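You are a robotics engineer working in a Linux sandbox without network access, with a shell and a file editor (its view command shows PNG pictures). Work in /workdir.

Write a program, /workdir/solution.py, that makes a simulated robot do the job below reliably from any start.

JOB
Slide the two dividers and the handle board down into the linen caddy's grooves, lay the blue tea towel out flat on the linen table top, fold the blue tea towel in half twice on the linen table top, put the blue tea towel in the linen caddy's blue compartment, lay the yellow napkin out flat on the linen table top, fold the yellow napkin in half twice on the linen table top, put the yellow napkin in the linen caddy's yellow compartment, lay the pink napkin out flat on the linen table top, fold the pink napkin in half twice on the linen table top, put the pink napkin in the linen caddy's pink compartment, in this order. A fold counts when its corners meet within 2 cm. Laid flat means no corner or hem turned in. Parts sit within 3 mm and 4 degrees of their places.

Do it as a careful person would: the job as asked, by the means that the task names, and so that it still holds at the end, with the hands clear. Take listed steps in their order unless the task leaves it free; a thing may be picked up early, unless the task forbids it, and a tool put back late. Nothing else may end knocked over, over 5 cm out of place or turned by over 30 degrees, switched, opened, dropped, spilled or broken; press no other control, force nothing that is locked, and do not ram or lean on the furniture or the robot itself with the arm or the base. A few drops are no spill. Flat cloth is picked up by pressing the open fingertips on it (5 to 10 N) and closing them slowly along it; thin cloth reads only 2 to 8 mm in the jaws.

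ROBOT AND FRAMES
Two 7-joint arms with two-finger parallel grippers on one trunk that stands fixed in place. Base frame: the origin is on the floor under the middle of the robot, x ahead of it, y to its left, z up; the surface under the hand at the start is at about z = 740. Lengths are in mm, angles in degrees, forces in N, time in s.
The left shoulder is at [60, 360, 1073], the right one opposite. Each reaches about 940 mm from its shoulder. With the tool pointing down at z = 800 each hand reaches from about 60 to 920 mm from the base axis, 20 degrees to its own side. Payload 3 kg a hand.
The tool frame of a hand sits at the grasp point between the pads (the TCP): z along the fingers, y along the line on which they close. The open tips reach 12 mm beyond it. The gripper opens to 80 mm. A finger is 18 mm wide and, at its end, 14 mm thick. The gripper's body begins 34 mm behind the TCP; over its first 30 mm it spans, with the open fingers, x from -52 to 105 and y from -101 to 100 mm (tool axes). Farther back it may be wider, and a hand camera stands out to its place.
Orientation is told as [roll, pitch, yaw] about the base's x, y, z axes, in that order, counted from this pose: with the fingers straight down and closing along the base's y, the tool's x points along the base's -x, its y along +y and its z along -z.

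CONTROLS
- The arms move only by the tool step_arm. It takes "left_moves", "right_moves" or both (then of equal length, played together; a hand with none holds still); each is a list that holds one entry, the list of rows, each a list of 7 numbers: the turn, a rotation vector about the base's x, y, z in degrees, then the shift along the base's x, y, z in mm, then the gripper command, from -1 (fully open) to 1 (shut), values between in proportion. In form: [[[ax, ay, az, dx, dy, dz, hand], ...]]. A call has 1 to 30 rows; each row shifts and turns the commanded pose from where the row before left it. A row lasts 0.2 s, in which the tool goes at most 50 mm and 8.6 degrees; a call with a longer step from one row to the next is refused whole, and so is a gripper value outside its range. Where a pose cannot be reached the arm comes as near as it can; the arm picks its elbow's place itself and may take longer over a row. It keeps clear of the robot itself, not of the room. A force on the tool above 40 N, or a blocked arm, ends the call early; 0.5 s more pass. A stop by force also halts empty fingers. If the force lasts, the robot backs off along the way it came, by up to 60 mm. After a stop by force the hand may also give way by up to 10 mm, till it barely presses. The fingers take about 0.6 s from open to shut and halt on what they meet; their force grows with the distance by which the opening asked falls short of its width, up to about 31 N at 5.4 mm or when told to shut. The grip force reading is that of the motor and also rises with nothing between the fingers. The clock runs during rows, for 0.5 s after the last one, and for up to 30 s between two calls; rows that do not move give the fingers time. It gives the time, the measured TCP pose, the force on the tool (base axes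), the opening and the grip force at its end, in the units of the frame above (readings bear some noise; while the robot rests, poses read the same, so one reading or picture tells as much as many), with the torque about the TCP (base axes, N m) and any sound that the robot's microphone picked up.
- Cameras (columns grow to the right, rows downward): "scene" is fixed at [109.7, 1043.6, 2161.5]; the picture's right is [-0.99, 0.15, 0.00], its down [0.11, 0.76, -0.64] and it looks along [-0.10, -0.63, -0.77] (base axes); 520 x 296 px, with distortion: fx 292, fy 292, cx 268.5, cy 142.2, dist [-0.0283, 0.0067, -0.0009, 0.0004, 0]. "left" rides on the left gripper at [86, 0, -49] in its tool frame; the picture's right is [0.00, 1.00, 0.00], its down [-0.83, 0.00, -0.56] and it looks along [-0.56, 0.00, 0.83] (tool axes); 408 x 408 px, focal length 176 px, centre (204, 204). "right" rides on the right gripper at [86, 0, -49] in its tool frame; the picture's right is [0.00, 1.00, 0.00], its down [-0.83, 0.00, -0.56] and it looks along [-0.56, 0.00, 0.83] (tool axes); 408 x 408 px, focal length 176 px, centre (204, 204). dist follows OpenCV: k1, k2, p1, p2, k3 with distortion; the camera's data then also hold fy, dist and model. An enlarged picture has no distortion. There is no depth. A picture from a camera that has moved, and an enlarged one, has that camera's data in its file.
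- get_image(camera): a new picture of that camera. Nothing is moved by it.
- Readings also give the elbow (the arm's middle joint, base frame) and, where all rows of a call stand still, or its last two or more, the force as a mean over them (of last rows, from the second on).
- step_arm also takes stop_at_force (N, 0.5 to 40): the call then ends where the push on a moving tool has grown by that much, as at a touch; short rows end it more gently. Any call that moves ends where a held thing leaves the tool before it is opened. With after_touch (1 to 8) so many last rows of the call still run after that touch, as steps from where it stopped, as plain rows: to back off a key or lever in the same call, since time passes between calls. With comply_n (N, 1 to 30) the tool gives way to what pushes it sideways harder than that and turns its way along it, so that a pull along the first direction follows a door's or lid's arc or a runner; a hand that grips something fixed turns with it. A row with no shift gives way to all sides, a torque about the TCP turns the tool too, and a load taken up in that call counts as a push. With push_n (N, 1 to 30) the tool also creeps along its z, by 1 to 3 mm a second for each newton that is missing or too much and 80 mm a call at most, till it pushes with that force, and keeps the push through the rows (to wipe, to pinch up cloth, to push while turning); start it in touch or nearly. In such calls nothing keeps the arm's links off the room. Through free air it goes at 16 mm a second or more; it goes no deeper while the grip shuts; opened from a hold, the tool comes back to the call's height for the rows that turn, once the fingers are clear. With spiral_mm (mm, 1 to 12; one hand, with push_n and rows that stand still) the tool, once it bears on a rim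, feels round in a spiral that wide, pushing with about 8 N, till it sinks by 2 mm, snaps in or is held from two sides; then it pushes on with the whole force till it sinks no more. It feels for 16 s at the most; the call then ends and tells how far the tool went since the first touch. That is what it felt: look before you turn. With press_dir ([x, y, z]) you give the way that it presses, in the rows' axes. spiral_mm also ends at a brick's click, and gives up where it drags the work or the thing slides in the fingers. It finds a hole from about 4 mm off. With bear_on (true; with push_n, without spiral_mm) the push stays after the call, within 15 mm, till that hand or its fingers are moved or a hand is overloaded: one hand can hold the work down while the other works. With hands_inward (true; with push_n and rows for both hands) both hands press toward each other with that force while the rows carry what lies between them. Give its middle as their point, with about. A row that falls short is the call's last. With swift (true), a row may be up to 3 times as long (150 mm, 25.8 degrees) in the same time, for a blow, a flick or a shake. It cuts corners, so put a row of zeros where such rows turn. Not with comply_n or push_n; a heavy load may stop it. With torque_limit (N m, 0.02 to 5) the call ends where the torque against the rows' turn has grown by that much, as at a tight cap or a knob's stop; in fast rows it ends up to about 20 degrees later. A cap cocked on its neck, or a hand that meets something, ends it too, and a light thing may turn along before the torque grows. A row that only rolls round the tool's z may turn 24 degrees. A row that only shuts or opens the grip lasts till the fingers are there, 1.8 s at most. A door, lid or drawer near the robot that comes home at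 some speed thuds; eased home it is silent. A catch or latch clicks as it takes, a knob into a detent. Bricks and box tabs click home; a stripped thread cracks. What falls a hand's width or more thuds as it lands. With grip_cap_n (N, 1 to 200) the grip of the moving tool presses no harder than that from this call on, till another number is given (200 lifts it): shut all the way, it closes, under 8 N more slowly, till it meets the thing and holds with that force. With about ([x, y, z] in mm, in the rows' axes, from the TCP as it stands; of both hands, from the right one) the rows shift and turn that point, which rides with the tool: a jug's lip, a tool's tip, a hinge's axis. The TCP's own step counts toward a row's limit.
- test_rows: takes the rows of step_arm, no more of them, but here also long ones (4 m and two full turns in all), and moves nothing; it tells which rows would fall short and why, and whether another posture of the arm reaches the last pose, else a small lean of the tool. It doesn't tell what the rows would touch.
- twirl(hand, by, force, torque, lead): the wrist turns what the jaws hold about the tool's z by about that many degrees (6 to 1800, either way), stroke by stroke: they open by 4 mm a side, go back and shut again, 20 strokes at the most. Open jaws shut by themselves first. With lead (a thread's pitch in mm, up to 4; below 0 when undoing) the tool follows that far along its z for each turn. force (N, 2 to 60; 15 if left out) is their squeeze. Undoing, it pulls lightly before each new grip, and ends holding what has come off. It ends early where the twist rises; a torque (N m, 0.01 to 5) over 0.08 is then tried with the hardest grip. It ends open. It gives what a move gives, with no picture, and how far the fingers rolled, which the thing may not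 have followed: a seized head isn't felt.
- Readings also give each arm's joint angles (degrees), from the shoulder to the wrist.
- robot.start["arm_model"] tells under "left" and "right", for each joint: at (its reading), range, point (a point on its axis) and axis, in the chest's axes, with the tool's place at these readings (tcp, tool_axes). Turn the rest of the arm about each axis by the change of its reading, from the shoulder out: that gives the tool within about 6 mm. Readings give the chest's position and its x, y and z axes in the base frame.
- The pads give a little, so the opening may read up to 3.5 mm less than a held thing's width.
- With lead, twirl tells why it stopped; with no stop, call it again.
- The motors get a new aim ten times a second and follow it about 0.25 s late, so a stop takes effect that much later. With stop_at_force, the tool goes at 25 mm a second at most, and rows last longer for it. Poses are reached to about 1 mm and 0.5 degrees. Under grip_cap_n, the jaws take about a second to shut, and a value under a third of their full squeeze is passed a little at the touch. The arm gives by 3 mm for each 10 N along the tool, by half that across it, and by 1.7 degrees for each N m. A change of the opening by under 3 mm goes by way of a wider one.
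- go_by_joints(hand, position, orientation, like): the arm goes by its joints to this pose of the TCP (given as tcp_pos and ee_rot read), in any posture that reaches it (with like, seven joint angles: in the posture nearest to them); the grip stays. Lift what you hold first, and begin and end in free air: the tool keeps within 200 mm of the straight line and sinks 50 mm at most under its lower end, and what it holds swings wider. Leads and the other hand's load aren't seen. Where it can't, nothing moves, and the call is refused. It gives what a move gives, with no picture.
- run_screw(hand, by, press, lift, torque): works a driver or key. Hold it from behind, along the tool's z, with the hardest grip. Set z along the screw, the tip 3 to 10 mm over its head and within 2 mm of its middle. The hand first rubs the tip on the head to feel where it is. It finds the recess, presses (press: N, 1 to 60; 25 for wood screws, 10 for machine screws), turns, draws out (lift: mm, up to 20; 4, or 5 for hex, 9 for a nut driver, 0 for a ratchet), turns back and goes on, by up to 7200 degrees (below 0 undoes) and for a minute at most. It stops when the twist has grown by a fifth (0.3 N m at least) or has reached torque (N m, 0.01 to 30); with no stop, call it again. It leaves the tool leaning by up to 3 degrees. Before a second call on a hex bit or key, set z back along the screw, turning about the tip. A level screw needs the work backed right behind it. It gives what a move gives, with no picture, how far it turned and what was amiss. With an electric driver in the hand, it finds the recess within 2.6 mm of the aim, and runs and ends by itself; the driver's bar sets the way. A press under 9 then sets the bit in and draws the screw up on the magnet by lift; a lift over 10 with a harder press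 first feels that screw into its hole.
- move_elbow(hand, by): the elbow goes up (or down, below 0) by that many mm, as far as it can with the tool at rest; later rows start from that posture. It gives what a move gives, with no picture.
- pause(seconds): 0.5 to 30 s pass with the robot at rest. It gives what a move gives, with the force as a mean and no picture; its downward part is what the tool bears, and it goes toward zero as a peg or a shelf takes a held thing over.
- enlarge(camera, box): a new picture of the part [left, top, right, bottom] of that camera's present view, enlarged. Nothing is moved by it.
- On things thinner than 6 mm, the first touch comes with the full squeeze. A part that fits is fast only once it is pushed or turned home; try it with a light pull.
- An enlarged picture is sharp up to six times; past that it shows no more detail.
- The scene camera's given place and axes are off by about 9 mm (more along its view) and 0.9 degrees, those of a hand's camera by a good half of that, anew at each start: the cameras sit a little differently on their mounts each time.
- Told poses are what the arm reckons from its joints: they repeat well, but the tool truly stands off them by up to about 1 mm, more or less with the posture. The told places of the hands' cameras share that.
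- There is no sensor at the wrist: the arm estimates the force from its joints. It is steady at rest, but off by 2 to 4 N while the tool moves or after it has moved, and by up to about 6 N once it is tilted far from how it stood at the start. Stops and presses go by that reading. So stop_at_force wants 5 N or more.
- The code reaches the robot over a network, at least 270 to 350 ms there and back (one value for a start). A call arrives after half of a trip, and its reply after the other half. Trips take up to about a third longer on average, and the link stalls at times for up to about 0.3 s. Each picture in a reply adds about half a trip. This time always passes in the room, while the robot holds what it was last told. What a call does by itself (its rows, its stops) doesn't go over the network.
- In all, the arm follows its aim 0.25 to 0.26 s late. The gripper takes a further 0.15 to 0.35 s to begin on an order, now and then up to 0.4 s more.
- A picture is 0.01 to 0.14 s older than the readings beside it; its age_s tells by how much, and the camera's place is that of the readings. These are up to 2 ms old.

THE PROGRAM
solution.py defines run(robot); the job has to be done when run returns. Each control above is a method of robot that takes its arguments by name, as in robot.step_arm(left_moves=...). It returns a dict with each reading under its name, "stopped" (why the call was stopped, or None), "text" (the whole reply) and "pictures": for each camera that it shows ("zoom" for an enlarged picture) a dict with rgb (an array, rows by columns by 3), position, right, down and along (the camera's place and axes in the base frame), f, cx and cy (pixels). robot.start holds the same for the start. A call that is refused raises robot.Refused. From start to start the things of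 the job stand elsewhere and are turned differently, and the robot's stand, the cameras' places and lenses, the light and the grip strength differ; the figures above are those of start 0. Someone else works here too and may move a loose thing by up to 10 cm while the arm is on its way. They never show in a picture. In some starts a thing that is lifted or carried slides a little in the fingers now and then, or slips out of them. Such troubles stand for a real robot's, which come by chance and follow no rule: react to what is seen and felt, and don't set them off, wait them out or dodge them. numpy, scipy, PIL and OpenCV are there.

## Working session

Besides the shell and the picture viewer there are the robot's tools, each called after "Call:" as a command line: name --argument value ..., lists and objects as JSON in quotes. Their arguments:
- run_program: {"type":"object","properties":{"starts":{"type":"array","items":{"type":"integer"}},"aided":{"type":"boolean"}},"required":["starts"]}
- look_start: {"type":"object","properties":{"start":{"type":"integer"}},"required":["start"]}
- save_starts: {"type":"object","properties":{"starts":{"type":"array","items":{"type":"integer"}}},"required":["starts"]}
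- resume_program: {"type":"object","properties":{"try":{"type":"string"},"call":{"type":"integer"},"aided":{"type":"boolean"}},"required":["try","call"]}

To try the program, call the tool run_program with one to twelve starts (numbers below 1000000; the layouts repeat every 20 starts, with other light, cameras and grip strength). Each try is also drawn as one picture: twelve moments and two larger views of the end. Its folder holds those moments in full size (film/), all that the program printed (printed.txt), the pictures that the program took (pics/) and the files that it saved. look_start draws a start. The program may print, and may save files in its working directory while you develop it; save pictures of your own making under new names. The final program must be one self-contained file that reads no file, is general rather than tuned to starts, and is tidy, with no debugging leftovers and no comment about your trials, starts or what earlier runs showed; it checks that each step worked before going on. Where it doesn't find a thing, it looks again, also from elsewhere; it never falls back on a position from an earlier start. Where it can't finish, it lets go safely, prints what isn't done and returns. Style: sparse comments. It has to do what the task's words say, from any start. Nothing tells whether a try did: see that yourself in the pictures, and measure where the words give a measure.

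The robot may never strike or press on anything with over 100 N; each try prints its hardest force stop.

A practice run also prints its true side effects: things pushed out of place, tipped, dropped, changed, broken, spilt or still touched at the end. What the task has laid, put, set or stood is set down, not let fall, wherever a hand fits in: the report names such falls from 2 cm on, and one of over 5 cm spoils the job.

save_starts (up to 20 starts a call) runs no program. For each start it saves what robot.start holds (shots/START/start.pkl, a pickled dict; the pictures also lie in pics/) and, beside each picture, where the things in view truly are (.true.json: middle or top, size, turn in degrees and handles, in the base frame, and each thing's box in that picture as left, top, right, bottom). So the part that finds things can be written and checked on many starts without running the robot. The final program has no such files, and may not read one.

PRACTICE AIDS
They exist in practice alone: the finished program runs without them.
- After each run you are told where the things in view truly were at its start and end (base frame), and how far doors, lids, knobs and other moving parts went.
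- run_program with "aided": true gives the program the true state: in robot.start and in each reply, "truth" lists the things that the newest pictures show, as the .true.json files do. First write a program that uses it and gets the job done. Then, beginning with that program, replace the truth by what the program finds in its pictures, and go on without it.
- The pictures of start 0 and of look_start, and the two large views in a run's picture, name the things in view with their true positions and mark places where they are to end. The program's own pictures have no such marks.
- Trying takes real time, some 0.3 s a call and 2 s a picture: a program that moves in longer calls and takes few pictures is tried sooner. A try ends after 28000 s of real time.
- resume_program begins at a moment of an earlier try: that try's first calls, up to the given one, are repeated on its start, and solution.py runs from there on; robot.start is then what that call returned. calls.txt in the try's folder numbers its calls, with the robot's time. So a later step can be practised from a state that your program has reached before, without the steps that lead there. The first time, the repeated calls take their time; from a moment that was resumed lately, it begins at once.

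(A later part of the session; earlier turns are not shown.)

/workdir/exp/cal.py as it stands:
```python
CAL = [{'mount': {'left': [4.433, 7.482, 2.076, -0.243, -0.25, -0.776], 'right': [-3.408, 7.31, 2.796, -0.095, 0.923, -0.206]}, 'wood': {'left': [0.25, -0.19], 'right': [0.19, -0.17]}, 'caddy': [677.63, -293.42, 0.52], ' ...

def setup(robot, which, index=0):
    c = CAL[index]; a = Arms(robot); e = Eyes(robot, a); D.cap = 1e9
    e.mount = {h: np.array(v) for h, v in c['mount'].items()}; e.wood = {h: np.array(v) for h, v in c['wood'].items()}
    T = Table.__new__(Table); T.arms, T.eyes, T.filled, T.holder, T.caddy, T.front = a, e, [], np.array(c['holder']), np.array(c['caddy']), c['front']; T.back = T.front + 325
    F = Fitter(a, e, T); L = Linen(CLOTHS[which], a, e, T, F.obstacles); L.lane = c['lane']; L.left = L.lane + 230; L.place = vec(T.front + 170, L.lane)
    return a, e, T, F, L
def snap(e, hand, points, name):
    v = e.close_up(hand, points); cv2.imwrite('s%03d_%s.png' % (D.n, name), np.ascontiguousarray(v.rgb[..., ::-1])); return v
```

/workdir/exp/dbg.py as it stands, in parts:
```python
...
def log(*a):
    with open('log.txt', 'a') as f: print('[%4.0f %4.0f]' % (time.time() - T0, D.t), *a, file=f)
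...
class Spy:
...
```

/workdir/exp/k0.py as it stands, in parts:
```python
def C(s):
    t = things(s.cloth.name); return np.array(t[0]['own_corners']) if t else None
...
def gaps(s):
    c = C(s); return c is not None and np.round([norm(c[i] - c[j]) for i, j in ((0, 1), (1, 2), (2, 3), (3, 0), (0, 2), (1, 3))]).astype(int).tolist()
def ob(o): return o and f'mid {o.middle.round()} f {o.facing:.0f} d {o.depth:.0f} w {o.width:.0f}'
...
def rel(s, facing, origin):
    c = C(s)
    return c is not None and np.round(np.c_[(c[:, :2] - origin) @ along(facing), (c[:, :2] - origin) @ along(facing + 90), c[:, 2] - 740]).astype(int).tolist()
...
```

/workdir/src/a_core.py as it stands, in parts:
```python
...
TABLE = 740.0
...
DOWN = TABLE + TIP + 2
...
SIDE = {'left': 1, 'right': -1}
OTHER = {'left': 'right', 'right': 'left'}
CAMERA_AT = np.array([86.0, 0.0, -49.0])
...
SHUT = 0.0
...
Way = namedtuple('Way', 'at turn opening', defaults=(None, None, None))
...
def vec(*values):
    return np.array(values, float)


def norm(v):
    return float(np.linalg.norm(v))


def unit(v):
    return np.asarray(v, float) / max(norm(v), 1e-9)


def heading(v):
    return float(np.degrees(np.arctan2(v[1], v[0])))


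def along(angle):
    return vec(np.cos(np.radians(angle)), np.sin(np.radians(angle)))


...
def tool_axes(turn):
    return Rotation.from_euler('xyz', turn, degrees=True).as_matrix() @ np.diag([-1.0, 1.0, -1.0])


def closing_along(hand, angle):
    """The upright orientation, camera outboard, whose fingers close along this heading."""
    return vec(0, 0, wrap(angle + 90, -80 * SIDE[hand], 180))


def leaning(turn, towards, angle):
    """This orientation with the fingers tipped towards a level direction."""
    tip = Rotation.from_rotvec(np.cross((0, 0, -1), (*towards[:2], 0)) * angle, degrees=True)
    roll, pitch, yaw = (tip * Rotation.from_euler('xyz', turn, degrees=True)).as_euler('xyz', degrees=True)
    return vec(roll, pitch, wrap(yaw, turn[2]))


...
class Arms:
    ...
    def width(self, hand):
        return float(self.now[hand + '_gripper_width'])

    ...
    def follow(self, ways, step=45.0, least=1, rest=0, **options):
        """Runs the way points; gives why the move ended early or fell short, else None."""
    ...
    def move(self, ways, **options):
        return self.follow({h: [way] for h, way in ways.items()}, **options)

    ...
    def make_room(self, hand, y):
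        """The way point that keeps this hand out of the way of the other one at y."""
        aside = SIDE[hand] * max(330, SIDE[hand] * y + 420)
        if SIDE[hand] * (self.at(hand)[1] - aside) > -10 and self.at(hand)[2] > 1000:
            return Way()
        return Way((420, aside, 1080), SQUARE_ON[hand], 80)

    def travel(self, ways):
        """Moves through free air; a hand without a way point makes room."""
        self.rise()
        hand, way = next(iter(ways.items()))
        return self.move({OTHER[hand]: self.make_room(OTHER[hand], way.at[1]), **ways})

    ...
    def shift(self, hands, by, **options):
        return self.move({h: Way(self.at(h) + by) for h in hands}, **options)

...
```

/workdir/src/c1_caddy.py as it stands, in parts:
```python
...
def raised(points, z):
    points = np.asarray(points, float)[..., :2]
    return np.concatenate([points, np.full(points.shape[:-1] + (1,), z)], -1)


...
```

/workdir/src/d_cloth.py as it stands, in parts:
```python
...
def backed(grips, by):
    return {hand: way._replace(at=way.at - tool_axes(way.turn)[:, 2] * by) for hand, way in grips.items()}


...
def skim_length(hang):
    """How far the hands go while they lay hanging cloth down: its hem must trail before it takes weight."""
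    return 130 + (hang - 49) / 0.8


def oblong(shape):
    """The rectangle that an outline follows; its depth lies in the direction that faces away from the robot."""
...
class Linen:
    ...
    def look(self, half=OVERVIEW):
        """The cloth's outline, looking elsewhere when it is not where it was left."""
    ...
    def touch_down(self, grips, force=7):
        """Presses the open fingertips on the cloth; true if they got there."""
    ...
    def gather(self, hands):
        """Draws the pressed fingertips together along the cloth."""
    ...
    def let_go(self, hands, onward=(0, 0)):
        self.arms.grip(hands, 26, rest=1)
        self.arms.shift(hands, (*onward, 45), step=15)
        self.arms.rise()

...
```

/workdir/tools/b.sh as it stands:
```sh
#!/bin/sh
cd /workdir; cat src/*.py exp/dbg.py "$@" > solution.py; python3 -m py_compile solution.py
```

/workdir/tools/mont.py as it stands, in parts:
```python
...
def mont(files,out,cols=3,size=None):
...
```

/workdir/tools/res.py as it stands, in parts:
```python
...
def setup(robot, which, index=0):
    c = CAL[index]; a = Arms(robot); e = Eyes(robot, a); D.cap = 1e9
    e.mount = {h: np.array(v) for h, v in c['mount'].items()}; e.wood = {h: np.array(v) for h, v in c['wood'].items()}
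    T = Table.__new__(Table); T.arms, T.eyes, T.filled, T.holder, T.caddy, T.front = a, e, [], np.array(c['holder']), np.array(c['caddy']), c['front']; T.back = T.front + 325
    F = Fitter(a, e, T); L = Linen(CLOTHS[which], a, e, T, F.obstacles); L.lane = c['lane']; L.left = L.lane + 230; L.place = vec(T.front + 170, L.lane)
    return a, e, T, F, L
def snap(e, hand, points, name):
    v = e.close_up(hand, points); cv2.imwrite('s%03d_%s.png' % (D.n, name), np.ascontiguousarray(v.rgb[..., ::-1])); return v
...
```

```bash
cd /workdir; cut -c7- runs/041_start165/log.txt | cut -c1-250; cat tools/mont.py; python3 tools/mont.py view/a.png 4 400 runs/041_start165/s*.png runs/041_start165/v*.png
```

```text
 252] look 1 blue area 0.26 open 0.25
 252] packet mid [569.  41.] f -1 d 202 w 132 [14, 21, 8, 13, 20, 14]
 266] scoop True 9.9
 268] scooped 9.5 [626.7  39.3 755.5] [14, 22, 8, 14, 20, 15] [[-154.0, -61.0, -6.0], [-144.0, -58.0, -14.0], [-161.0, -44.0, -14.0], [-156.0, -49.0, -12.0]]
 273] lifted 8.2 [500.3  42.  987.9] [54, 28, 32, 10, 38, 52] [[-6.0, -66.0, -165.0], [39.0, -44.0, -184.0], [15.0, -54.0, -194.0], [-7.0, -67.0, -175.0]]
 279] over 8.0 [ 676.6 -133.   987.6] [71, 43, 32, 11, 40, 68] [[-73.0, 14.0, -163.0], [-37.0, -43.0, -185.0], [-60.0, -8.0, -194.0], [-71.0, 15.0, -174.0]]
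 281] comb0 8.0 [ 676.4 -153.1  953.1] [68, 42, 35, 12, 43, 66] [[-72.0, 12.0, -163.0], [-29.0, -39.0, -175.0], [-54.0, -11.0, -194.0], [-69.0, 14.0, -174.0]]
 284] comb1 7.7 [ 677.1 -222.9  907.7] [57, 45, 28, 14, 31, 62] [[-76.0, 68.0, -147.0], [-30.0, 35.0, -137.0], [-56.0, 56.0, -167.0], [-71.0, 77.0, -156.0]]
 286] comb2 7.5 [ 677.  -283.7  857.7] [64, 46, 25, 20, 42, 54] [[-89.0, 134.0, -79.0], [-35.0, 102.0, -93.0], [-61.0, 136.0, -110.0], [-73.0, 140.0, -89.0]]
 289] comb3 7.5 [ 679.3 -364.1  783.3] [67, 43, 20, 19, 38, 50] [[-85.0, 150.0, -33.0], [-19.0, 154.0, -25.0], [-56.0, 174.0, -34.0], [-68.0, 158.0, -32.0]]
 298] STOW True [67, 43, 20, 19, 38, 50] [[-84, 79, 10], [-18, 83, 18], [-55, 103, 9], [-67, 87, 10]] caddy [ 677.6 -293.4    0.5]
import sys
from PIL import Image, ImageDraw
def mont(files,out,cols=3,size=None):
    ims=[Image.open(f).convert('RGB') for f in files]
    if size: ims=[i.resize((size,int(size*i.height/i.width)),Image.LANCZOS) for i in ims]
    w=max(i.width for i in ims);h=max(i.height for i in ims)
    rows=(len(ims)+cols-1)//cols
    W=Image.new('RGB',(w*min(cols,len(ims)),h*rows))
    for k,i in enumerate(ims):
        ImageDraw.Draw(i).text((2,2),files[k].split('/')[-1][:-4],fill=(255,255,0))
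        W.paste(i,(w*(k%cols),h*(k//cols)))
    W.save(out)
if __name__=='__main__':
    mont(sys.argv[4:],sys.argv[1],int(sys.argv[2]),int(sys.argv[3]) or None)
```

View /workdir/view/a.png

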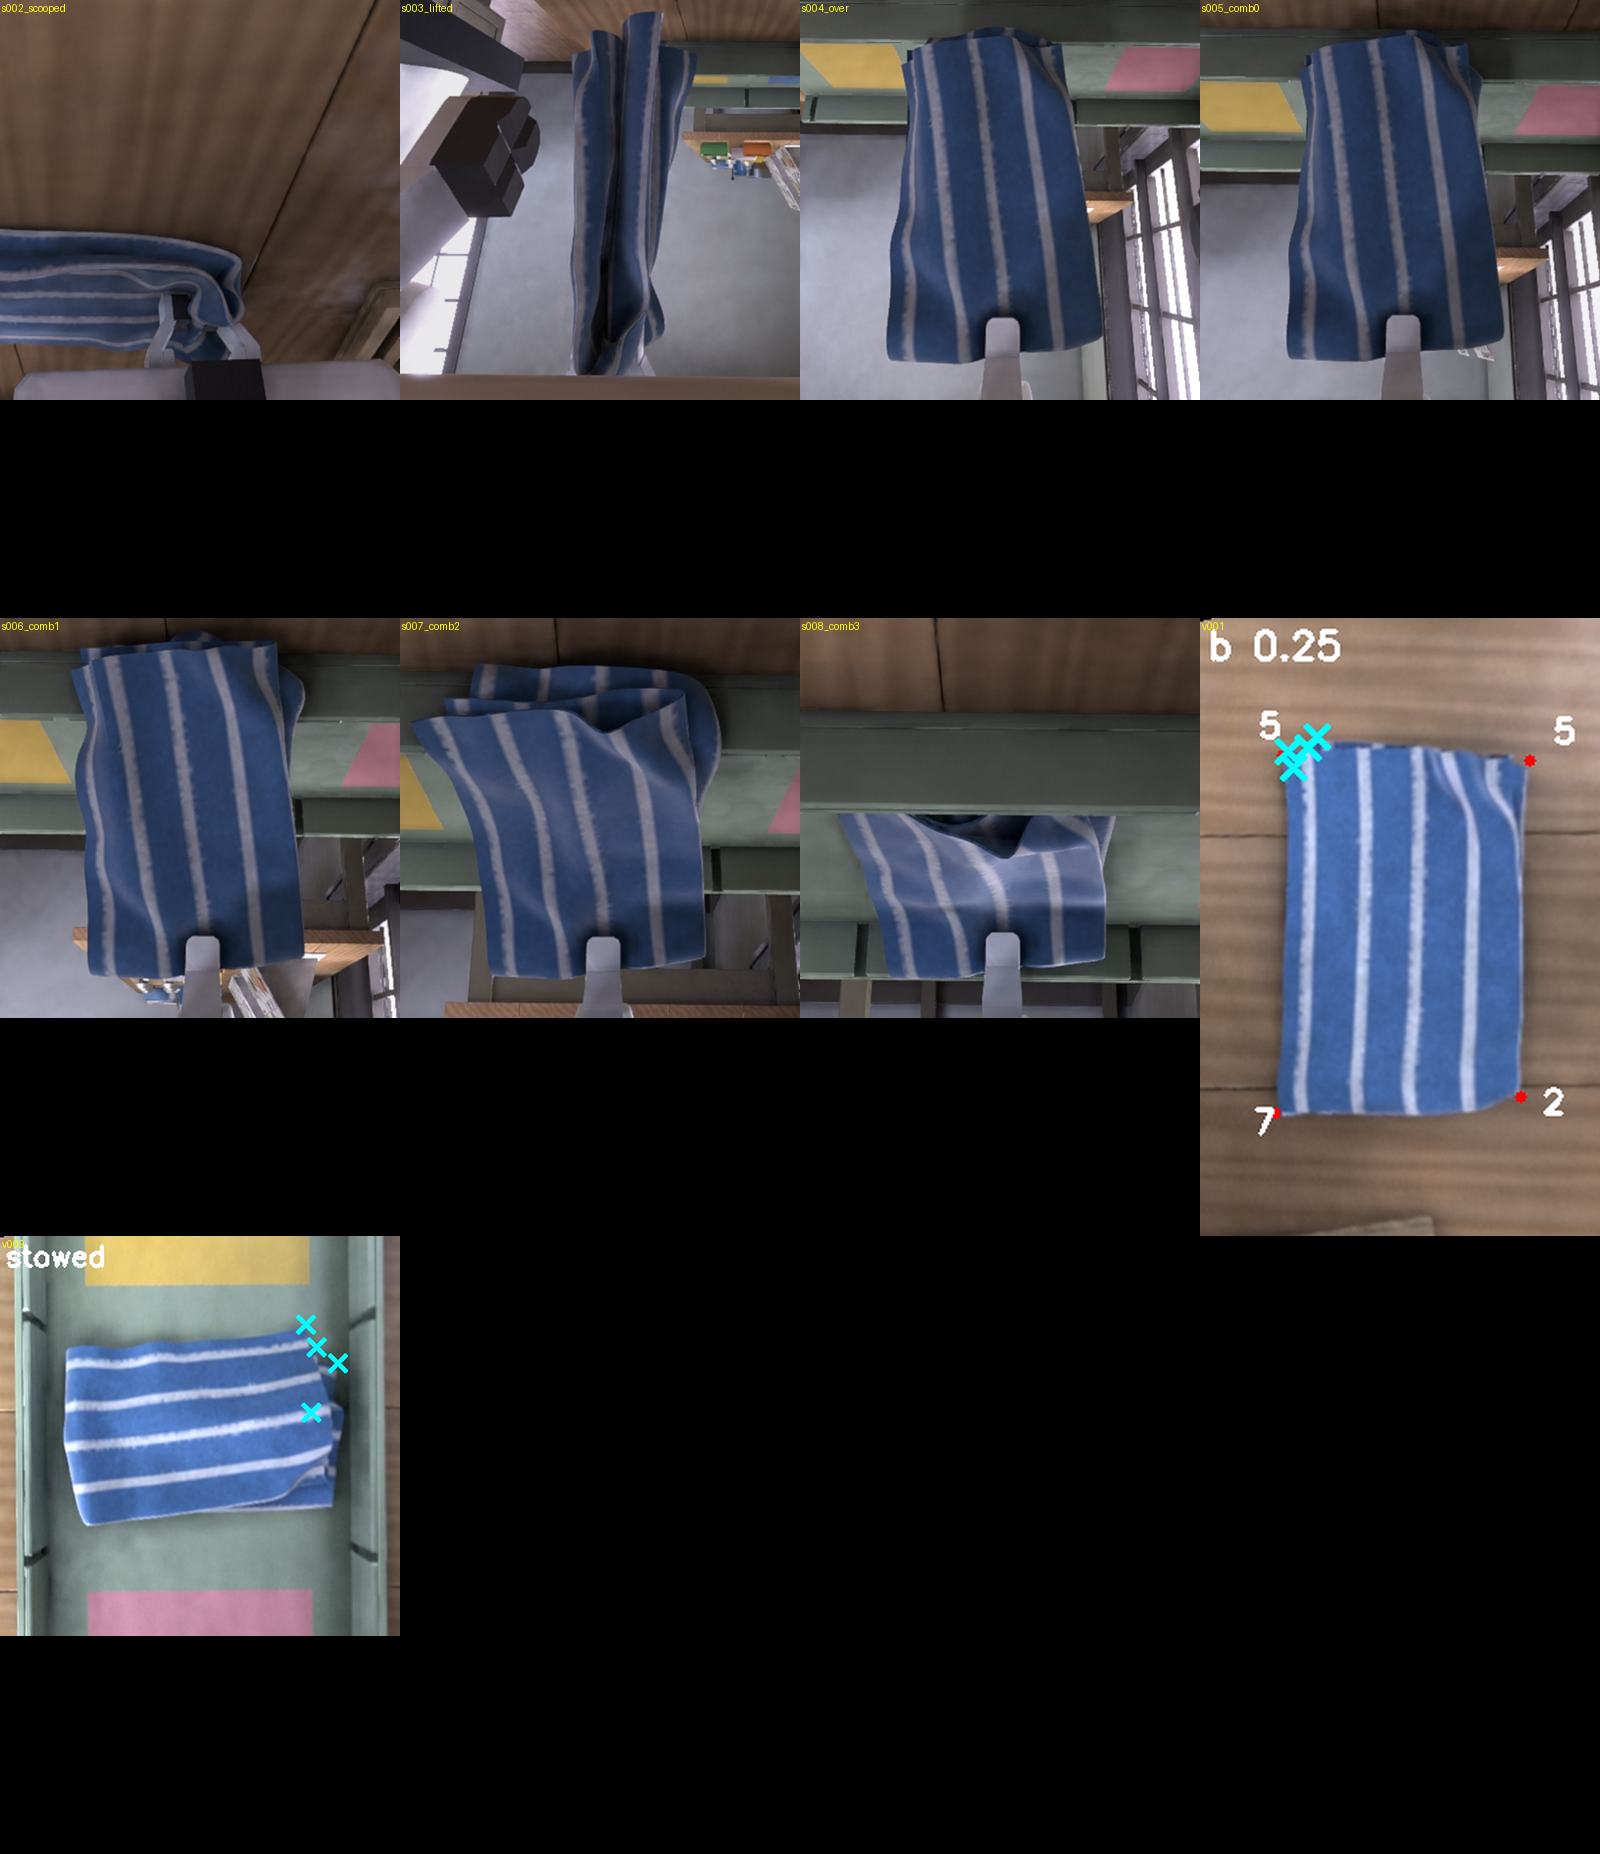

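```bash
cd /workdir
for s in 164 170 160 173; do grep -n "enlarge" runs/040_start$s/calls.txt | tail -12 | tr '\n' ';' | cut -c1-400; echo; grep "fold1" runs/040_start$s/log.txt; done
python3 tools/res.py runs/040_start164 runs/040_start170 runs/040_start173
cat > exp/m2.py <<'E'
def scoop2(L, hand, edge, facing, bite=45, lean=3):
    arms, outward, opening = L.arms, along(facing), bite + 12
    turn = leaning(closing_along(hand, facing), -outward, lean)
    grip = Way(raised(edge + outward * (opening / 2 - bite), DOWN), turn, opening)
    arms.travel(backed({hand: grip}, 110))
    if not L.touch_down({hand: grip}): return False
    at = arms.at(hand)
    arms.follow({hand: [Way(at - raised(outward * (opening - w) / 2, 1), None, w) for w in np.linspace(opening, 8, 8)[1:]]}, least=2, rest=1)
    arms.follow({hand: [Way(arms.at(hand) + (0, 0, 2)), Way(opening=SHUT)]})
    return arms.width(hand) > 0.8
def direct(L, strip, hand, sense, e, bite=45, cam=None):
    a = L.arms; c = strip.corners; ends = [(c[0] + c[1]) / 2, (c[2] + c[3]) / 2][::sense]
    length = norm(ends[1] - ends[0]); way = unit(ends[1] - ends[0]); facing = heading(-way)
    ok = scoop2(L, hand, ends[0], facing, bite); base = closing_along(hand, facing)
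    def see(name):
        if cam is not None:
            p = a.at(hand); o = OTHER[hand]
            snap(e, o, [p + (x, y, z) for x in (-70, 70) for y in (-130, 130) for z in (20, 740 - p[2])], name)
        log(name, a.width(hand), a.at(hand), gaps(L), rel(L, heading(way), ends[1]))
    def stop(s, z, lean): return Way(raised(ends[0] + way * s, TABLE + z), leaning(base, -way, lean))
    a.follow({hand: [stop(bite + 10, 35, 0), stop(length / 2 - 15, length / 2 - bite - 5, 0)]}, step=20)
    if cam is not None:
        o = OTHER[hand]; turn = leaning(vec(0, 15, -90 * SIDE[o]), vec(0, -SIDE[o]), 40); a.move({o: Way(cam - tool_axes(turn) @ CAMERA_AT, turn)})
    see('apex')
    a.follow({hand: [stop(length / 2 + 15, length / 2 - bite - 5, 8), stop(length - 85, 52, 20), stop(length - bite + 2, 34, 25)]}, step=15)
    see('down')
    a.grip([hand], 30, rest=1); see('open')
    a.follow({hand: [stop(length - bite + 42, 36, 25), stop(length - bite + 60, 100, 15)]}, step=15)
    L.place = ends[1] - way * length / 4; o = oblong(L.look(vec(120, 150))); log('FOLD2', ob(o), gaps(L), rel(L, heading(way), ends[1]))
    return o
def run(robot):
    robot = Spy(robot); a, e, T, F, L = setup(robot, 0, IDX)
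    strip = oblong(L.look(vec(150, 240))); log('strip', ob(strip), gaps(L))
    direct(L, strip, HAND, SENSE, e, cam=vec(strip.middle[0] - 30, strip.middle[1] + 430 * SENSE, 900))
E
echo "IDX, HAND, SENSE = 0, 'right', 1" > exp/m0.py; tools/b.sh exp/k0.py exp/cal.py exp/m0.py exp/m2.py
```

```text
22:22 68.0 s enlarge;24:24 71.2 s enlarge;45:45 110.7 s enlarge;47:47 113.3 s enlarge;63:63 154.8 s enlarge;84:84 198.3 s enlarge;104:104 244.8 s enlarge;124:124 297.2 s enlarge;145:145 346.7 s enlarge;161:161 386.7 s enlarge;178:178 430.9 s enlarge;196:196 478.4 s enlarge;

[ 770  386] fold1 True
25:25 63.6 s enlarge;27:27 67.5 s enlarge;47:47 109.8 s enlarge;64:64 153.5 s enlarge;66:66 156.5 s enlarge;82:82 194.4 s enlarge;84:84 197.1 s enlarge;101:101 244.4 s enlarge;121:121 298.4 s enlarge;136:136 334.3 s enlarge;152:152 378.1 s enlarge;170:170 420.4 s enlarge;

[ 759  334] fold1 True
26:26 72.7 s enlarge;28:28 76.9 s enlarge;46:46 120.1 s enlarge;48:48 122.2 s enlarge;66:66 160.8 s enlarge;85:85 207.0 s enlarge;98:98 241.4 s enlarge;114:114 280.4 s enlarge;134:134 324.1 s enlarge;149:149 364.1 s enlarge;167:167 409.3 s enlarge;185:185 451.1 s enlarge;

[ 752  364] fold1 True
24:24 64.0 s enlarge;26:26 67.8 s enlarge;42:42 105.2 s enlarge;62:62 147.1 s enlarge;78:78 179.9 s enlarge;97:97 221.6 s enlarge;115:115 265.9 s enlarge;131:131 306.3 s enlarge;147:147 353.5 s enlarge;166:166 402.1 s enlarge;186:186 453.6 s enlarge;208:208 502.5 s enlarge;

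[ 333  180] fold1 True
```

Call:
resume_program --try "040_start164" --call 161 --aided true

```text
start 164: the program ran to its end; ended at 422 s after 20 calls; force stops 1, the hardest at 40 N; side effects: ln end on the floor; ln divider0 on the floor; ln divider1 on the floor; picture: runs/042_start164/film.png
truly, at the start (base frame, mm): caddy handle board middle [771.0, -183.0, 780.0], turned -86.0 degrees; white divider middle [695.0, -188.0, 765.0], turned -86.0 degrees; white divider middle [733.0, -186.0, 765.0], turned -86.0 degrees; blue tea towel middle [550.0, -93.0, 756.0], its own corners [[515.0, -39.0, 741.0], [432.0, -131.0, 741.0], [628.0, -135.0, 741.0], [572.0, 33.0, 741.0]], 41% lying open; linen table top top [674.0, -111.0, 740.0], turned -90.0 degrees; linen caddy's blue compartment top [626.0, -495.0, 748.0], turned -90.0 degrees; yellow napkin middle [477.0, 221.0, 757.0], its own corners [[418.0, 308.0, 741.0], [379.0, 180.0, 741.0], [504.0, 148.0, 741.0], [598.0, 246.0, 741.0]], 31% lying open; linen caddy's yellow compartment top [460.0, -495.0, 748.0], turned -90.0 degrees; pink napkin middle [741.0, 259.0, 757.0], its own corners [[762.0, 385.0, 769.0], [744.0, 314.0, 741.0], [786.0, 149.0, 741.0], [654.0, 245.0, 741.0]], 32% lying open; linen caddy's pink compartment top [792.0, -495.0, 748.0], turned -90.0 degrees; linen caddy middle [626.0, -495.0, 779.0], turned -90.0 degrees; slotted holder middle [733.0, -186.0, 748.0], turned -86.0 degrees
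truly, at the end (base frame, mm): caddy handle board middle [355.0, -803.0, 15.0], turned -90.0 degrees; white divider middle [362.0, -795.0, 3.0], turned -89.0 degrees; white divider middle [360.0, -795.0, 9.0], turned -88.0 degrees; blue tea towel middle [479.0, 17.0, 745.0], its own corners [[414.0, 100.0, 757.0], [407.0, 103.0, 742.0], [410.0, 108.0, 741.0], [432.0, 94.0, 761.0]], 26% lying open; linen table top top [674.0, -111.0, 740.0], turned -90.0 degrees; linen caddy's blue compartment top [626.0, -495.0, 748.0], turned -90.0 degrees; yellow napkin middle [477.0, 221.0, 757.0], its own corners [[418.0, 308.0, 741.0], [379.0, 180.0, 741.0], [504.0, 148.0, 741.0], [598.0, 246.0, 741.0]], 31% lying open; linen caddy's yellow compartment top [460.0, -495.0, 748.0], turned -90.0 degrees; pink napkin middle [741.0, 259.0, 757.0], its own corners [[762.0, 385.0, 769.0], [744.0, 314.0, 741.0], [786.0, 149.0, 741.0], [654.0, 245.0, 741.0]], 32% lying open; linen caddy's pink compartment top [792.0, -495.0, 748.0], turned -90.0 degrees; slotted holder middle [733.0, -185.0, 748.0], turned -86.0 degrees
```

```bash
cd /workdir; cut -c7- runs/042_start164/log.txt | cut -c1-250; python3 tools/mont.py view/a.png 4 350 runs/042_start164/s*.png $(ls runs/042_start164/v*.png | tail -1)
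```

```text
 388] look 1 blue area 0.51 open 0.52
 388] strip mid [494. -80.] f 8 d 130 w 399 [391, 6, 397, 5, 395, 392]
 408] apex 3.1 [496.9 -95.7 887.7] [258, 6, 267, 16, 262, 264] [[-220, 55, 145], [-6, 62, 2], [-1, 57, 1], [-224, 39, 148]]
 413] down 3.1 [471.8  75.  774.2] [59, 6, 67, 17, 63, 64] [[-54, 55, 36], [-6, 61, 2], [-1, 57, 1], [-53, 38, 39]]
 415] open 30.0 [471.8  74.9 774.3] [40, 6, 50, 17, 44, 48] [[-33, 57, 32], [-6, 61, 2], [-1, 57, 1], [-39, 42, 31]]
 417] REACH right (row 2: the arm would meet the other arm; short by 13.0 mm and 0.0 degrees) [470.3, 86.9, 775.4]
 418] REACH right (row 2: the arm would meet the other arm; short by 38.0 mm and 0.0 degrees) [470.0, 86.8, 821.3]
 422] look 5 blue area 0.26 open 0.26
 422] FOLD2 mid [482.  18.] f 6 d 130 w 200 [17, 6, 33, 19, 18, 33] [[-10, 54, 17], [-6, 61, 2], [-1, 57, 1], [-18, 37, 21]]
```

View /workdir/view/a.png

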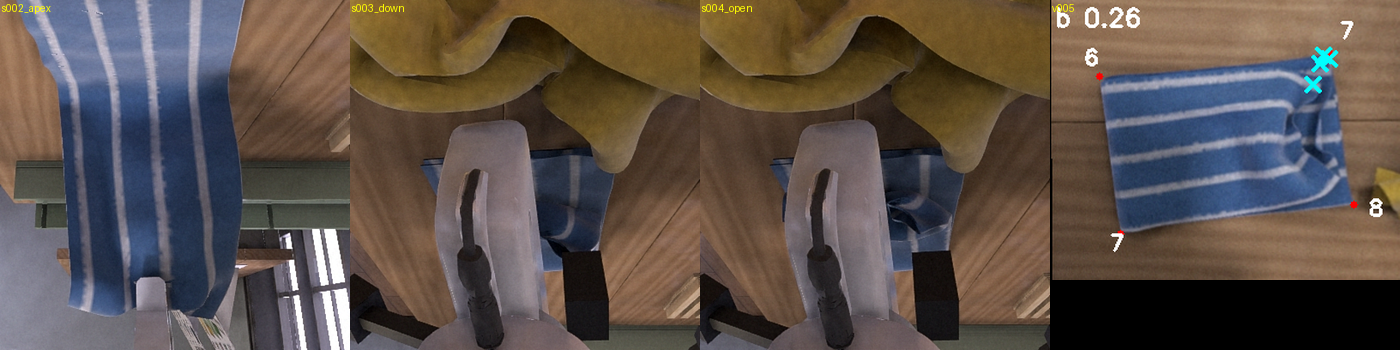

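```bash
cd /workdir; python3 - <<'E'
s = open('exp/m2.py').read()
s = s.replace("""        log(name, a.width(hand)""", """        else:
            p = a.at(hand); snap(e, hand, [p + (x, y, z) for x in (-70, 60) for y in (-80, 80) for z in (20, -40)], name)
        log(name, a.width(hand)""")
s = s.replace("direct(L, strip, HAND, SENSE, e, cam=vec(strip.middle[0] - 30, strip.middle[1] + 430 * SENSE, 900))", "a.move({OTHER[HAND]: a.make_room(OTHER[HAND], strip.middle[1] + 200 * SENSE)}); direct(L, strip, HAND, SENSE, e, BITE_)")
s = s.replace("    a.follow({hand: [stop(bite + 10, 35, 0)", "    see('scooped')\n    a.follow({hand: [stop(bite + 10, 35, 0)")
open('exp/m2.py', 'w').write(s)
E
echo "IDX, HAND, SENSE, BITE_ = 0, 'right', 1, 45" > exp/m0.py; tools/b.sh exp/k0.py exp/cal.py exp/m0.py exp/m2.py
```

```text
(no output)
```

Call:
resume_program --try "040_start164" --call 161 --aided true

```text
start 164: the program ran to its end; ended at 424 s after 21 calls; force stops 0; side effects: ln end on the floor; ln divider0 on the floor; ln divider1 on the floor; picture: runs/043_start164/film.png
truly, at the start (base frame, mm): caddy handle board middle [771.0, -183.0, 780.0], turned -86.0 degrees; white divider middle [695.0, -188.0, 765.0], turned -86.0 degrees; white divider middle [733.0, -186.0, 765.0], turned -86.0 degrees; blue tea towel middle [550.0, -93.0, 756.0], its own corners [[515.0, -39.0, 741.0], [432.0, -131.0, 741.0], [628.0, -135.0, 741.0], [572.0, 33.0, 741.0]], 41% lying open; linen table top top [674.0, -111.0, 740.0], turned -90.0 degrees; linen caddy's blue compartment top [626.0, -495.0, 748.0], turned -90.0 degrees; yellow napkin middle [477.0, 221.0, 757.0], its own corners [[418.0, 308.0, 741.0], [379.0, 180.0, 741.0], [504.0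, 148.0, 741.0], [598.0, 246.0, 741.0]], 31% lying open; linen caddy's yellow compartment top [460.0, -495.0, 748.0], turned -90.0 degrees; pink napkin middle [741.0, 259.0, 757.0], its own corners [[762.0, 385.0, 769.0], [744.0, 314.0, 741.0], [786.0, 149.0, 741.0], [654.0, 245.0, 741.0]], 32% lying open; linen caddy's pink compartment top [792.0, -495.0, 748.0], turned -90.0 degrees; linen caddy middle [626.0, -495.0, 779.0], turned -90.0 degrees; slotted holder middle [733.0, -186.0, 748.0], turned -86.0 degrees
truly, at the end (base frame, mm): blue tea towel middle [478.0, 18.0, 745.0], its own corners [[415.0, 103.0, 753.0], [408.0, 104.0, 742.0], [411.0, 109.0, 741.0], [432.0, 94.0, 762.0]], 26% lying open; linen table top top [674.0, -111.0, 740.0], turned -90.0 degrees; linen caddy's blue compartment top [626.0, -495.0, 748.0], turned -90.0 degrees; yellow napkin middle [475.0, 224.0, 756.0], its own corners [[423.0, 312.0, 741.0], [379.0, 182.0, 741.0], [504.0, 147.0, 741.0], [598.0, 245.0, 742.0]], 32% lying open; linen caddy's yellow compartment top [460.0, -495.0, 748.0], turned -90.0 degrees; pink napkin middle [741.0, 259.0, 757.0], its own corners [[762.0, 385.0, 769.0], [744.0, 314.0, 741.0], [786.0, 149.0, 741.0], [654.0, 245.0, 741.0]], 32% lying open; linen caddy's pink compartment top [792.0, -495.0, 748.0], turned -90.0 degrees; slotted holder middle [733.0, -185.0, 748.0], turned -86.0 degrees
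```

```bash
cd /workdir; cat > tools/r.sh <<'E'
#!/bin/sh
# shows the newest run's log and snapshots
cd /workdir; d=$(ls -d runs/* | tail -1); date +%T; echo $d; cut -c7- $d/log.txt | cut -c1-230; python3 tools/mont.py view/a.png ${1:-5} ${2:-300} $(ls $d/s*_*.png 2>/dev/null) $(ls $d/v*.png | tail -${3:-1})
E
chmod +x tools/r.sh; tools/r.sh
```

```text
04:40:29
runs/043_start164
 388] look 1 blue area 0.51 open 0.52
 388] strip mid [494. -80.] f 8 d 131 w 399 [391, 6, 397, 5, 395, 392]
 406] scooped 3.1 [ 518.1 -236.6  754.4] [369, 6, 374, 16, 373, 370] [[-373, 44, 30], [-6, 62, 1], [-1, 57, 1], [-374, 29, 25]]
 410] apex 3.1 [496.1 -94.  888.7] [261, 6, 271, 15, 266, 267] [[-221, 53, 150], [-6, 61, 2], [-1, 57, 1], [-225, 38, 152]]
 414] down 3.1 [472.5  74.7 773. ] [57, 6, 65, 14, 61, 62] [[-50, 53, 37], [-5, 60, 2], [-1, 56, 1], [-50, 39, 39]]
 416] open 30.0 [472.5  74.6 772.9] [35, 6, 53, 21, 39, 51] [[-25, 56, 31], [-5, 60, 2], [-1, 56, 1], [-40, 42, 34]]
 424] look 6 blue area 0.26 open 0.26
 424] FOLD2 mid [481.  19.] f 6 d 130 w 200 [13, 6, 33, 21, 14, 33] [[-7, 53, 13], [-5, 60, 2], [-1, 56, 1], [-18, 38, 22]]
```

View /workdir/view/a.png

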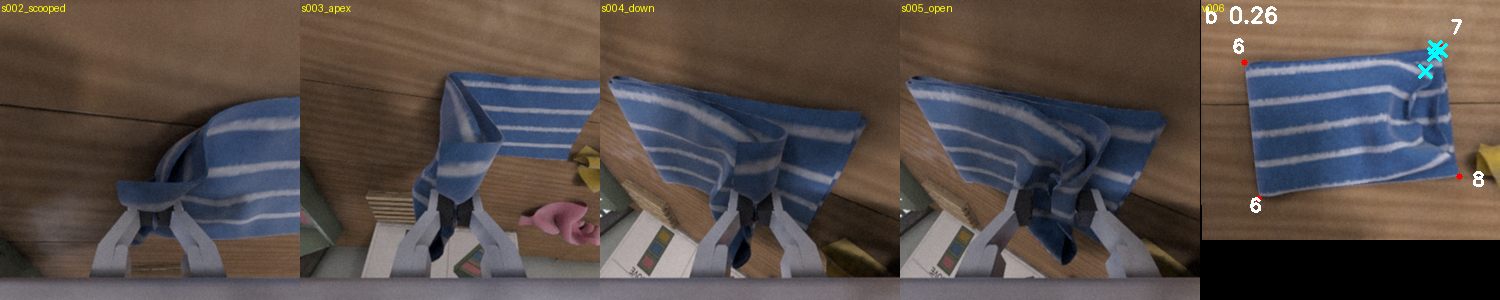

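```bash
cd /workdir
cat > exp/m3.py <<'E'
def run(robot):
    robot = Spy(robot); a, e, T, F, L = setup(robot, 0, 0)
    strip = oblong(L.look(vec(150, 240))); log('strip', ob(strip), gaps(L)); h = 'right'
    a.move({'left': a.make_room('left', 100)})
    def state():
        robot.get_image(camera=h); c = C(L); u = along(strip.facing + 90); v = along(strip.facing)
        return np.array([(c[1] - c[0])[:2] @ u, (c[2] - c[3])[:2] @ u]), (c[:, :2] - strip.middle) @ v
    for force, stepw, off in TESTS:
        grip = Way(raised(strip.middle + along(strip.facing) * off, DOWN), closing_along(h, strip.facing + 90), 76)
        if not L.touch_down({h: grip}, force): log('no touch'); continue
        s0, l0 = state(); z = a.at(h)[2]
        a.follow({h: [Way(opening=w) for w in np.arange(76 - stepw, 13, -stepw).tolist() + [14]]}, push_n=force, rest=3)
        s1, l1 = state(); w = a.width(h)
        a.follow({h: [Way(opening=w) for w in np.arange(14 + stepw, 76, stepw).tolist() + [76]]}, push_n=force, rest=3)
        s2, l2 = state()
        log('F', force, 'step', stepw, 'off', off, 'z', z, 'w', w, 'gather', s0 - s1, 'lateral', l1 - l0, 'length', s2)
        a.shift([h], (0, 0, 40))
E
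echo "TESTS = [(7, 10, 0), (14, 10, 0), (22, 10, 0), (3, 10, 0), (7, 31, 0), (7, 4, 0), (7, 10, 40)]" > exp/m0.py; tools/b.sh exp/k0.py exp/cal.py exp/m0.py exp/m3.py
```

```text
(no output)
```

Call:
resume_program --try "040_start164" --call 161 --aided true

```text
start 164: the program ran to its end; ended at 539 s after 73 calls; force stops 0; side effects: ln end on the floor; ln divider0 on the floor; ln divider1 on the floor; picture: runs/044_start164/film.png
truly, at the start (base frame, mm): caddy handle board middle [771.0, -183.0, 780.0], turned -86.0 degrees; white divider middle [695.0, -188.0, 765.0], turned -86.0 degrees; white divider middle [733.0, -186.0, 765.0], turned -86.0 degrees; blue tea towel middle [550.0, -93.0, 756.0], its own corners [[515.0, -39.0, 741.0], [432.0, -131.0, 741.0], [628.0, -135.0, 741.0], [572.0, 33.0, 741.0]], 41% lying open; linen table top top [674.0, -111.0, 740.0], turned -90.0 degrees; linen caddy's blue compartment top [626.0, -495.0, 748.0], turned -90.0 degrees; yellow napkin middle [477.0, 221.0, 757.0], its own corners [[418.0, 308.0, 741.0], [379.0, 180.0, 741.0], [504.0, 148.0, 741.0], [598.0, 246.0, 741.0]], 31% lying open; linen caddy's yellow compartment top [460.0, -495.0, 748.0], turned -90.0 degrees; pink napkin middle [741.0, 259.0, 757.0], its own corners [[762.0, 385.0, 769.0], [744.0, 314.0, 741.0], [786.0, 149.0, 741.0], [654.0, 245.0, 741.0]], 32% lying open; linen caddy's pink compartment top [792.0, -495.0, 748.0], turned -90.0 degrees; linen caddy middle [626.0, -495.0, 779.0], turned -90.0 degrees; slotted holder middle [733.0, -186.0, 748.0], turned -86.0 degrees
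truly, at the end (base frame, mm): blue tea towel middle [500.0, -73.0, 743.0], its own corners [[470.0, -271.0, 742.0], [412.0, 97.0, 741.0], [427.0, 124.0, 741.0], [470.0, -270.0, 741.0]], 50% lying open; linen table top top [674.0, -111.0, 740.0], turned -90.0 degrees; linen caddy's blue compartment top [626.0, -495.0, 748.0], turned -90.0 degrees; yellow napkin middle [477.0, 221.0, 757.0], its own corners [[418.0, 308.0, 741.0], [379.0, 180.0, 741.0], [504.0, 148.0, 741.0], [598.0, 246.0, 741.0]], 31% lying open; linen caddy's yellow compartment top [460.0, -495.0, 748.0], turned -90.0 degrees; pink napkin middle [741.0, 259.0, 757.0], its own corners [[762.0, 385.0, 769.0], [744.0, 314.0, 741.0], [786.0, 149.0, 741.0], [654.0, 245.0, 741.0]], 32% lying open; linen caddy's pink compartment top [792.0, -495.0, 748.0], turned -90.0 degrees; slotted holder middle [733.0, -185.0, 748.0], turned -86.0 degrees; caddy leaflet middle [919.0, -52.0, 873.0], turned -91.0 degrees; linen caddy middle [626.0, -495.0, 779.0], turned -90.0 degrees
```

```bash
cd /workdir; tools/r.sh
```

```text
04:50:00
runs/044_start164
 388] look 1 blue area 0.51 open 0.52
 388] strip mid [494. -80.] f 8 d 131 w 399 [391, 6, 397, 5, 395, 392]
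 418] F 7 step 10 off 0 z 754.4 w 14.0 gather [61.  57.8] lateral [0.4 2.8 2.2 0.4] length [384.2 391. ]
 435] F 14 step 10 off 0 z 754.2 w 14.4 gather [57.7 55. ] lateral [ 0.2  1.   2.5 -0.7] length [383.4 392.7]
 451] F 22 step 10 off 0 z 754.3 w 14.4 gather [58.7 55.9] lateral [2.3 3.  3.4 1.3] length [382.3 392.4]
 482] F 3 step 10 off 0 z 754.9 w 13.7 gather [47.2 40.7] lateral [-1.  -2.7  0.3 -2. ] length [378.6 394.1]
 501] F 7 step 31 off 0 z 754.4 w 14.4 gather [48.9 43.4] lateral [ 1.4 -2.6  0.1  0.3] length [376.2 396.4]
 520] F 7 step 4 off 0 z 754.2 w 13.7 gather [52.6 48.1] lateral [-0.3  0.3  2.8 -1.4] length [371.1 393.7]
 537] F 7 step 10 off 40 z 754.0 w 14.4 gather [39.5 40.6] lateral [11.  11.4 11.2  9.9] length [372.5 396.1]
```

```bash
cd /workdir
cat > exp/m4.py <<'E'
def run(robot):
    robot = Spy(robot); a, e, T, F, L = setup(robot, WHICH, IDX)
    strip = oblong(L.look(vec(150, 240))); log('strip', ob(strip), gaps(L)); h = 'right'
    a.move({'left': a.make_room('left', strip.middle[1] + 150)})
    def see(name, pic=False):
        p = a.at(h); snap(e, h, [p + (x, y, z) for x in (-70, 60) for y in (-90, 90) for z in (20, -170)], name) if pic else robot.get_image(camera=h)
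        c = C(L); log(name, a.width(h), gaps(L), c is not None and (c - a.at(h)).round().astype(int).tolist())
    grip = Way(raised(strip.middle + along(strip.facing) * OFF, DOWN), closing_along(h, strip.facing + 90), 76)
    L.touch_down({h: grip}); see('down'); L.gather([h]); see('shut', True)
    hang = (L.cloth.long - 76) / 2 + 12; x = strip.middle[0]; end = T.right + 140
    def stop(run, z, lean): return Way((x, end + run, TABLE + z), leaning(vec(0, 0, 0), vec(0, 1), lean))
    start = skim_length(hang)
    a.follow({h: [Way(raised(grip.at, TABLE + hang + 35))]}, step=25, rest=2); see('lifted', True)
    for i in range(3):
        a.follow({h: [stop(start, hang + 35, 20)]}, step=25, rest=2)
        a.follow({h: [stop(start - 25, hang + 4, 20), stop(start - 130, hang - 20, 20), stop(0, 29, 17)]}, step=15); see('laid', True)
        if i < 2: a.follow({h: [stop(hang * 0.8, hang + 35, 0)]}, step=25, rest=2); see('lifted')
    L.let_go([h], (0, -25))
    L.place = vec(x, end + 80); o = oblong(L.look(vec(120, 150))); log('FOLD2', ob(o), gaps(L), rel(L, 0, o.middle))
E
echo "WHICH, IDX, OFF = 0, 0, 0" > exp/m0.py; tools/b.sh exp/k0.py exp/cal.py exp/m0.py exp/m4.py
```

```text
(no output)
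```

Call:
resume_program --try "040_start164" --call 161 --aided true

```text
start 164: the program crashed; ended at 404 s after 10 calls; force stops 0; side effects: ln end on the floor; ln divider0 on the floor; ln divider1 on the floor; ln towel is still touched; picture: runs/045_start164/film.png
truly, at the start (base frame, mm): caddy handle board middle [771.0, -183.0, 780.0], turned -86.0 degrees; white divider middle [695.0, -188.0, 765.0], turned -86.0 degrees; white divider middle [733.0, -186.0, 765.0], turned -86.0 degrees; blue tea towel middle [550.0, -93.0, 756.0], its own corners [[515.0, -39.0, 741.0], [432.0, -131.0, 741.0], [628.0, -135.0, 741.0], [572.0, 33.0, 741.0]], 41% lying open; linen table top top [674.0, -111.0, 740.0], turned -90.0 degrees; linen caddy's blue compartment top [626.0, -495.0, 748.0], turned -90.0 degrees; yellow napkin middle [477.0, 221.0, 757.0], its own corners [[418.0, 308.0, 741.0], [379.0, 180.0, 741.0], [504.0, 148.0, 741.0], [598.0, 246.0, 741.0]], 31% lying open; linen caddy's yellow compartment top [460.0, -495.0, 748.0], turned -90.0 degrees; pink napkin middle [741.0, 259.0, 757.0], its own corners [[762.0, 385.0, 769.0], [744.0, 314.0, 741.0], [786.0, 149.0, 741.0], [654.0, 245.0, 741.0]], 32% lying open; linen caddy's pink compartment top [792.0, -495.0, 748.0], turned -90.0 degrees; linen caddy middle [626.0, -495.0, 779.0], turned -90.0 degrees; slotted holder middle [733.0, -186.0, 748.0], turned -86.0 degrees
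truly, at the end (base frame, mm): blue tea towel middle [492.0, -78.0, 744.0], its own corners [[456.0, -251.0, 741.0], [410.0, 73.0, 741.0], [416.0, 88.0, 741.0], [461.0, -252.0, 741.0]], 43% lying open; linen table top top [674.0, -111.0, 740.0], turned -90.0 degrees; linen caddy's blue compartment top [626.0, -495.0, 748.0], turned -90.0 degrees; yellow napkin middle [477.0, 221.0, 757.0], its own corners [[418.0, 308.0, 741.0], [379.0, 180.0, 741.0], [504.0, 148.0, 741.0], [598.0, 246.0, 741.0]], 31% lying open; linen caddy's yellow compartment top [460.0, -495.0, 748.0], turned -90.0 degrees; pink napkin middle [741.0, 259.0, 757.0], its own corners [[762.0, 385.0, 769.0], [744.0, 314.0, 741.0], [786.0, 149.0, 741.0], [654.0, 245.0, 741.0]], 32% lying open; linen caddy's pink compartment top [792.0, -495.0, 748.0], turned -90.0 degrees; slotted holder middle [733.0, -185.0, 748.0], turned -86.0 degrees; caddy leaflet middle [919.0, -52.0, 873.0], turned -91.0 degrees; linen caddy middle [626.0, -495.0, 779.0], turned -90.0 degrees
Traceback (most recent call last):
  File "solution.py", line 1760, in run
    L.touch_down({h: grip}); see('down'); L.gather([h]); see('shut', True)
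                                          ~~~~~~~~^^^^^
  File "solution.py", line 1696, in g
    o = after(self, r, *a)
  File "solution.py", line 1723, in <lambda>
    hook(Linen, 'gather', lambda s, r, g: log(' pinch', s.holds(g), [(h[0], s.arms.width(h), int(w.turn[2]), round(float(s.arms.at(h)[2]))) for h, w in g.items()], D.pressed), lambda s, g: setattr(D, 'pressed', [(round(float(s.arms.force(h)[2])), round(float(s.arms.at(h)[2]), 1)) for h in g]))
                                                                                                                                                        ^^^^^^^
AttributeError: 'list' object has no attribute 'items'
```

```bash
cd /workdir; tools/r.sh 6 250
```

```text
04:52:04
runs/045_start164
 388] look 1 blue area 0.51 open 0.52
 388] strip mid [494. -80.] f 8 d 131 w 399 [391, 6, 397, 5, 395, 392]
 398] down 76.0 [391, 6, 397, 5, 395, 392] [[-35, -204, -14], [-89, 183, -14], [-85, 188, -14], [-30, -205, -14]]
```

View /workdir/view/a.png

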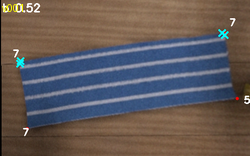

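```bash
cd /workdir; sed -i 's/L.gather(\[h\])/L.gather({h: grip})/' exp/m4.py; tools/b.sh exp/k0.py exp/cal.py exp/m0.py exp/m4.py
```

```text
(no output)
```

Call:
resume_program --try "040_start164" --call 161 --aided true

```text
start 164: the program ran to its end; ended at 450 s after 31 calls; force stops 0; side effects: ln end on the floor; ln divider0 on the floor; ln divider1 on the floor; picture: runs/046_start164/film.png
truly, at the start (base frame, mm): caddy handle board middle [771.0, -183.0, 780.0], turned -86.0 degrees; white divider middle [695.0, -188.0, 765.0], turned -86.0 degrees; white divider middle [733.0, -186.0, 765.0], turned -86.0 degrees; blue tea towel middle [550.0, -93.0, 756.0], its own corners [[515.0, -39.0, 741.0], [432.0, -131.0, 741.0], [628.0, -135.0, 741.0], [572.0, 33.0, 741.0]], 41% lying open; linen table top top [674.0, -111.0, 740.0], turned -90.0 degrees; linen caddy's blue compartment top [626.0, -495.0, 748.0], turned -90.0 degrees; yellow napkin middle [477.0, 221.0, 757.0], its own corners [[418.0, 308.0, 741.0], [379.0, 180.0, 741.0], [504.0, 148.0, 741.0], [598.0, 246.0, 741.0]], 31% lying open; linen caddy's yellow compartment top [460.0, -495.0, 748.0], turned -90.0 degrees; pink napkin middle [741.0, 259.0, 757.0], its own corners [[762.0, 385.0, 769.0], [744.0, 314.0, 741.0], [786.0, 149.0, 741.0], [654.0, 245.0, 741.0]], 32% lying open; linen caddy's pink compartment top [792.0, -495.0, 748.0], turned -90.0 degrees; linen caddy middle [626.0, -495.0, 779.0], turned -90.0 degrees; slotted holder middle [733.0, -186.0, 748.0], turned -86.0 degrees
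truly, at the end (base frame, mm): blue tea towel middle [494.0, -150.0, 746.0], its own corners [[433.0, -74.0, 741.0], [431.0, -62.0, 741.0], [458.0, -24.0, 741.0], [437.0, -67.0, 741.0]], 26% lying open; linen table top top [674.0, -111.0, 740.0], turned -90.0 degrees; linen caddy's blue compartment top [626.0, -495.0, 748.0], turned -90.0 degrees; yellow napkin middle [477.0, 221.0, 757.0], its own corners [[418.0, 308.0, 741.0], [379.0, 180.0, 741.0], [504.0, 148.0, 741.0], [598.0, 246.0, 741.0]], 31% lying open; linen caddy's yellow compartment top [460.0, -495.0, 748.0], turned -90.0 degrees; pink napkin middle [741.0, 259.0, 757.0], its own corners [[762.0, 385.0, 769.0], [744.0, 314.0, 741.0], [786.0, 149.0, 741.0], [654.0, 245.0, 741.0]], 32% lying open; linen caddy's pink compartment top [792.0, -495.0, 748.0], turned -90.0 degrees; slotted holder middle [733.0, -185.0, 748.0], turned -86.0 degrees; caddy leaflet middle [919.0, -52.0, 873.0], turned -91.0 degrees
```

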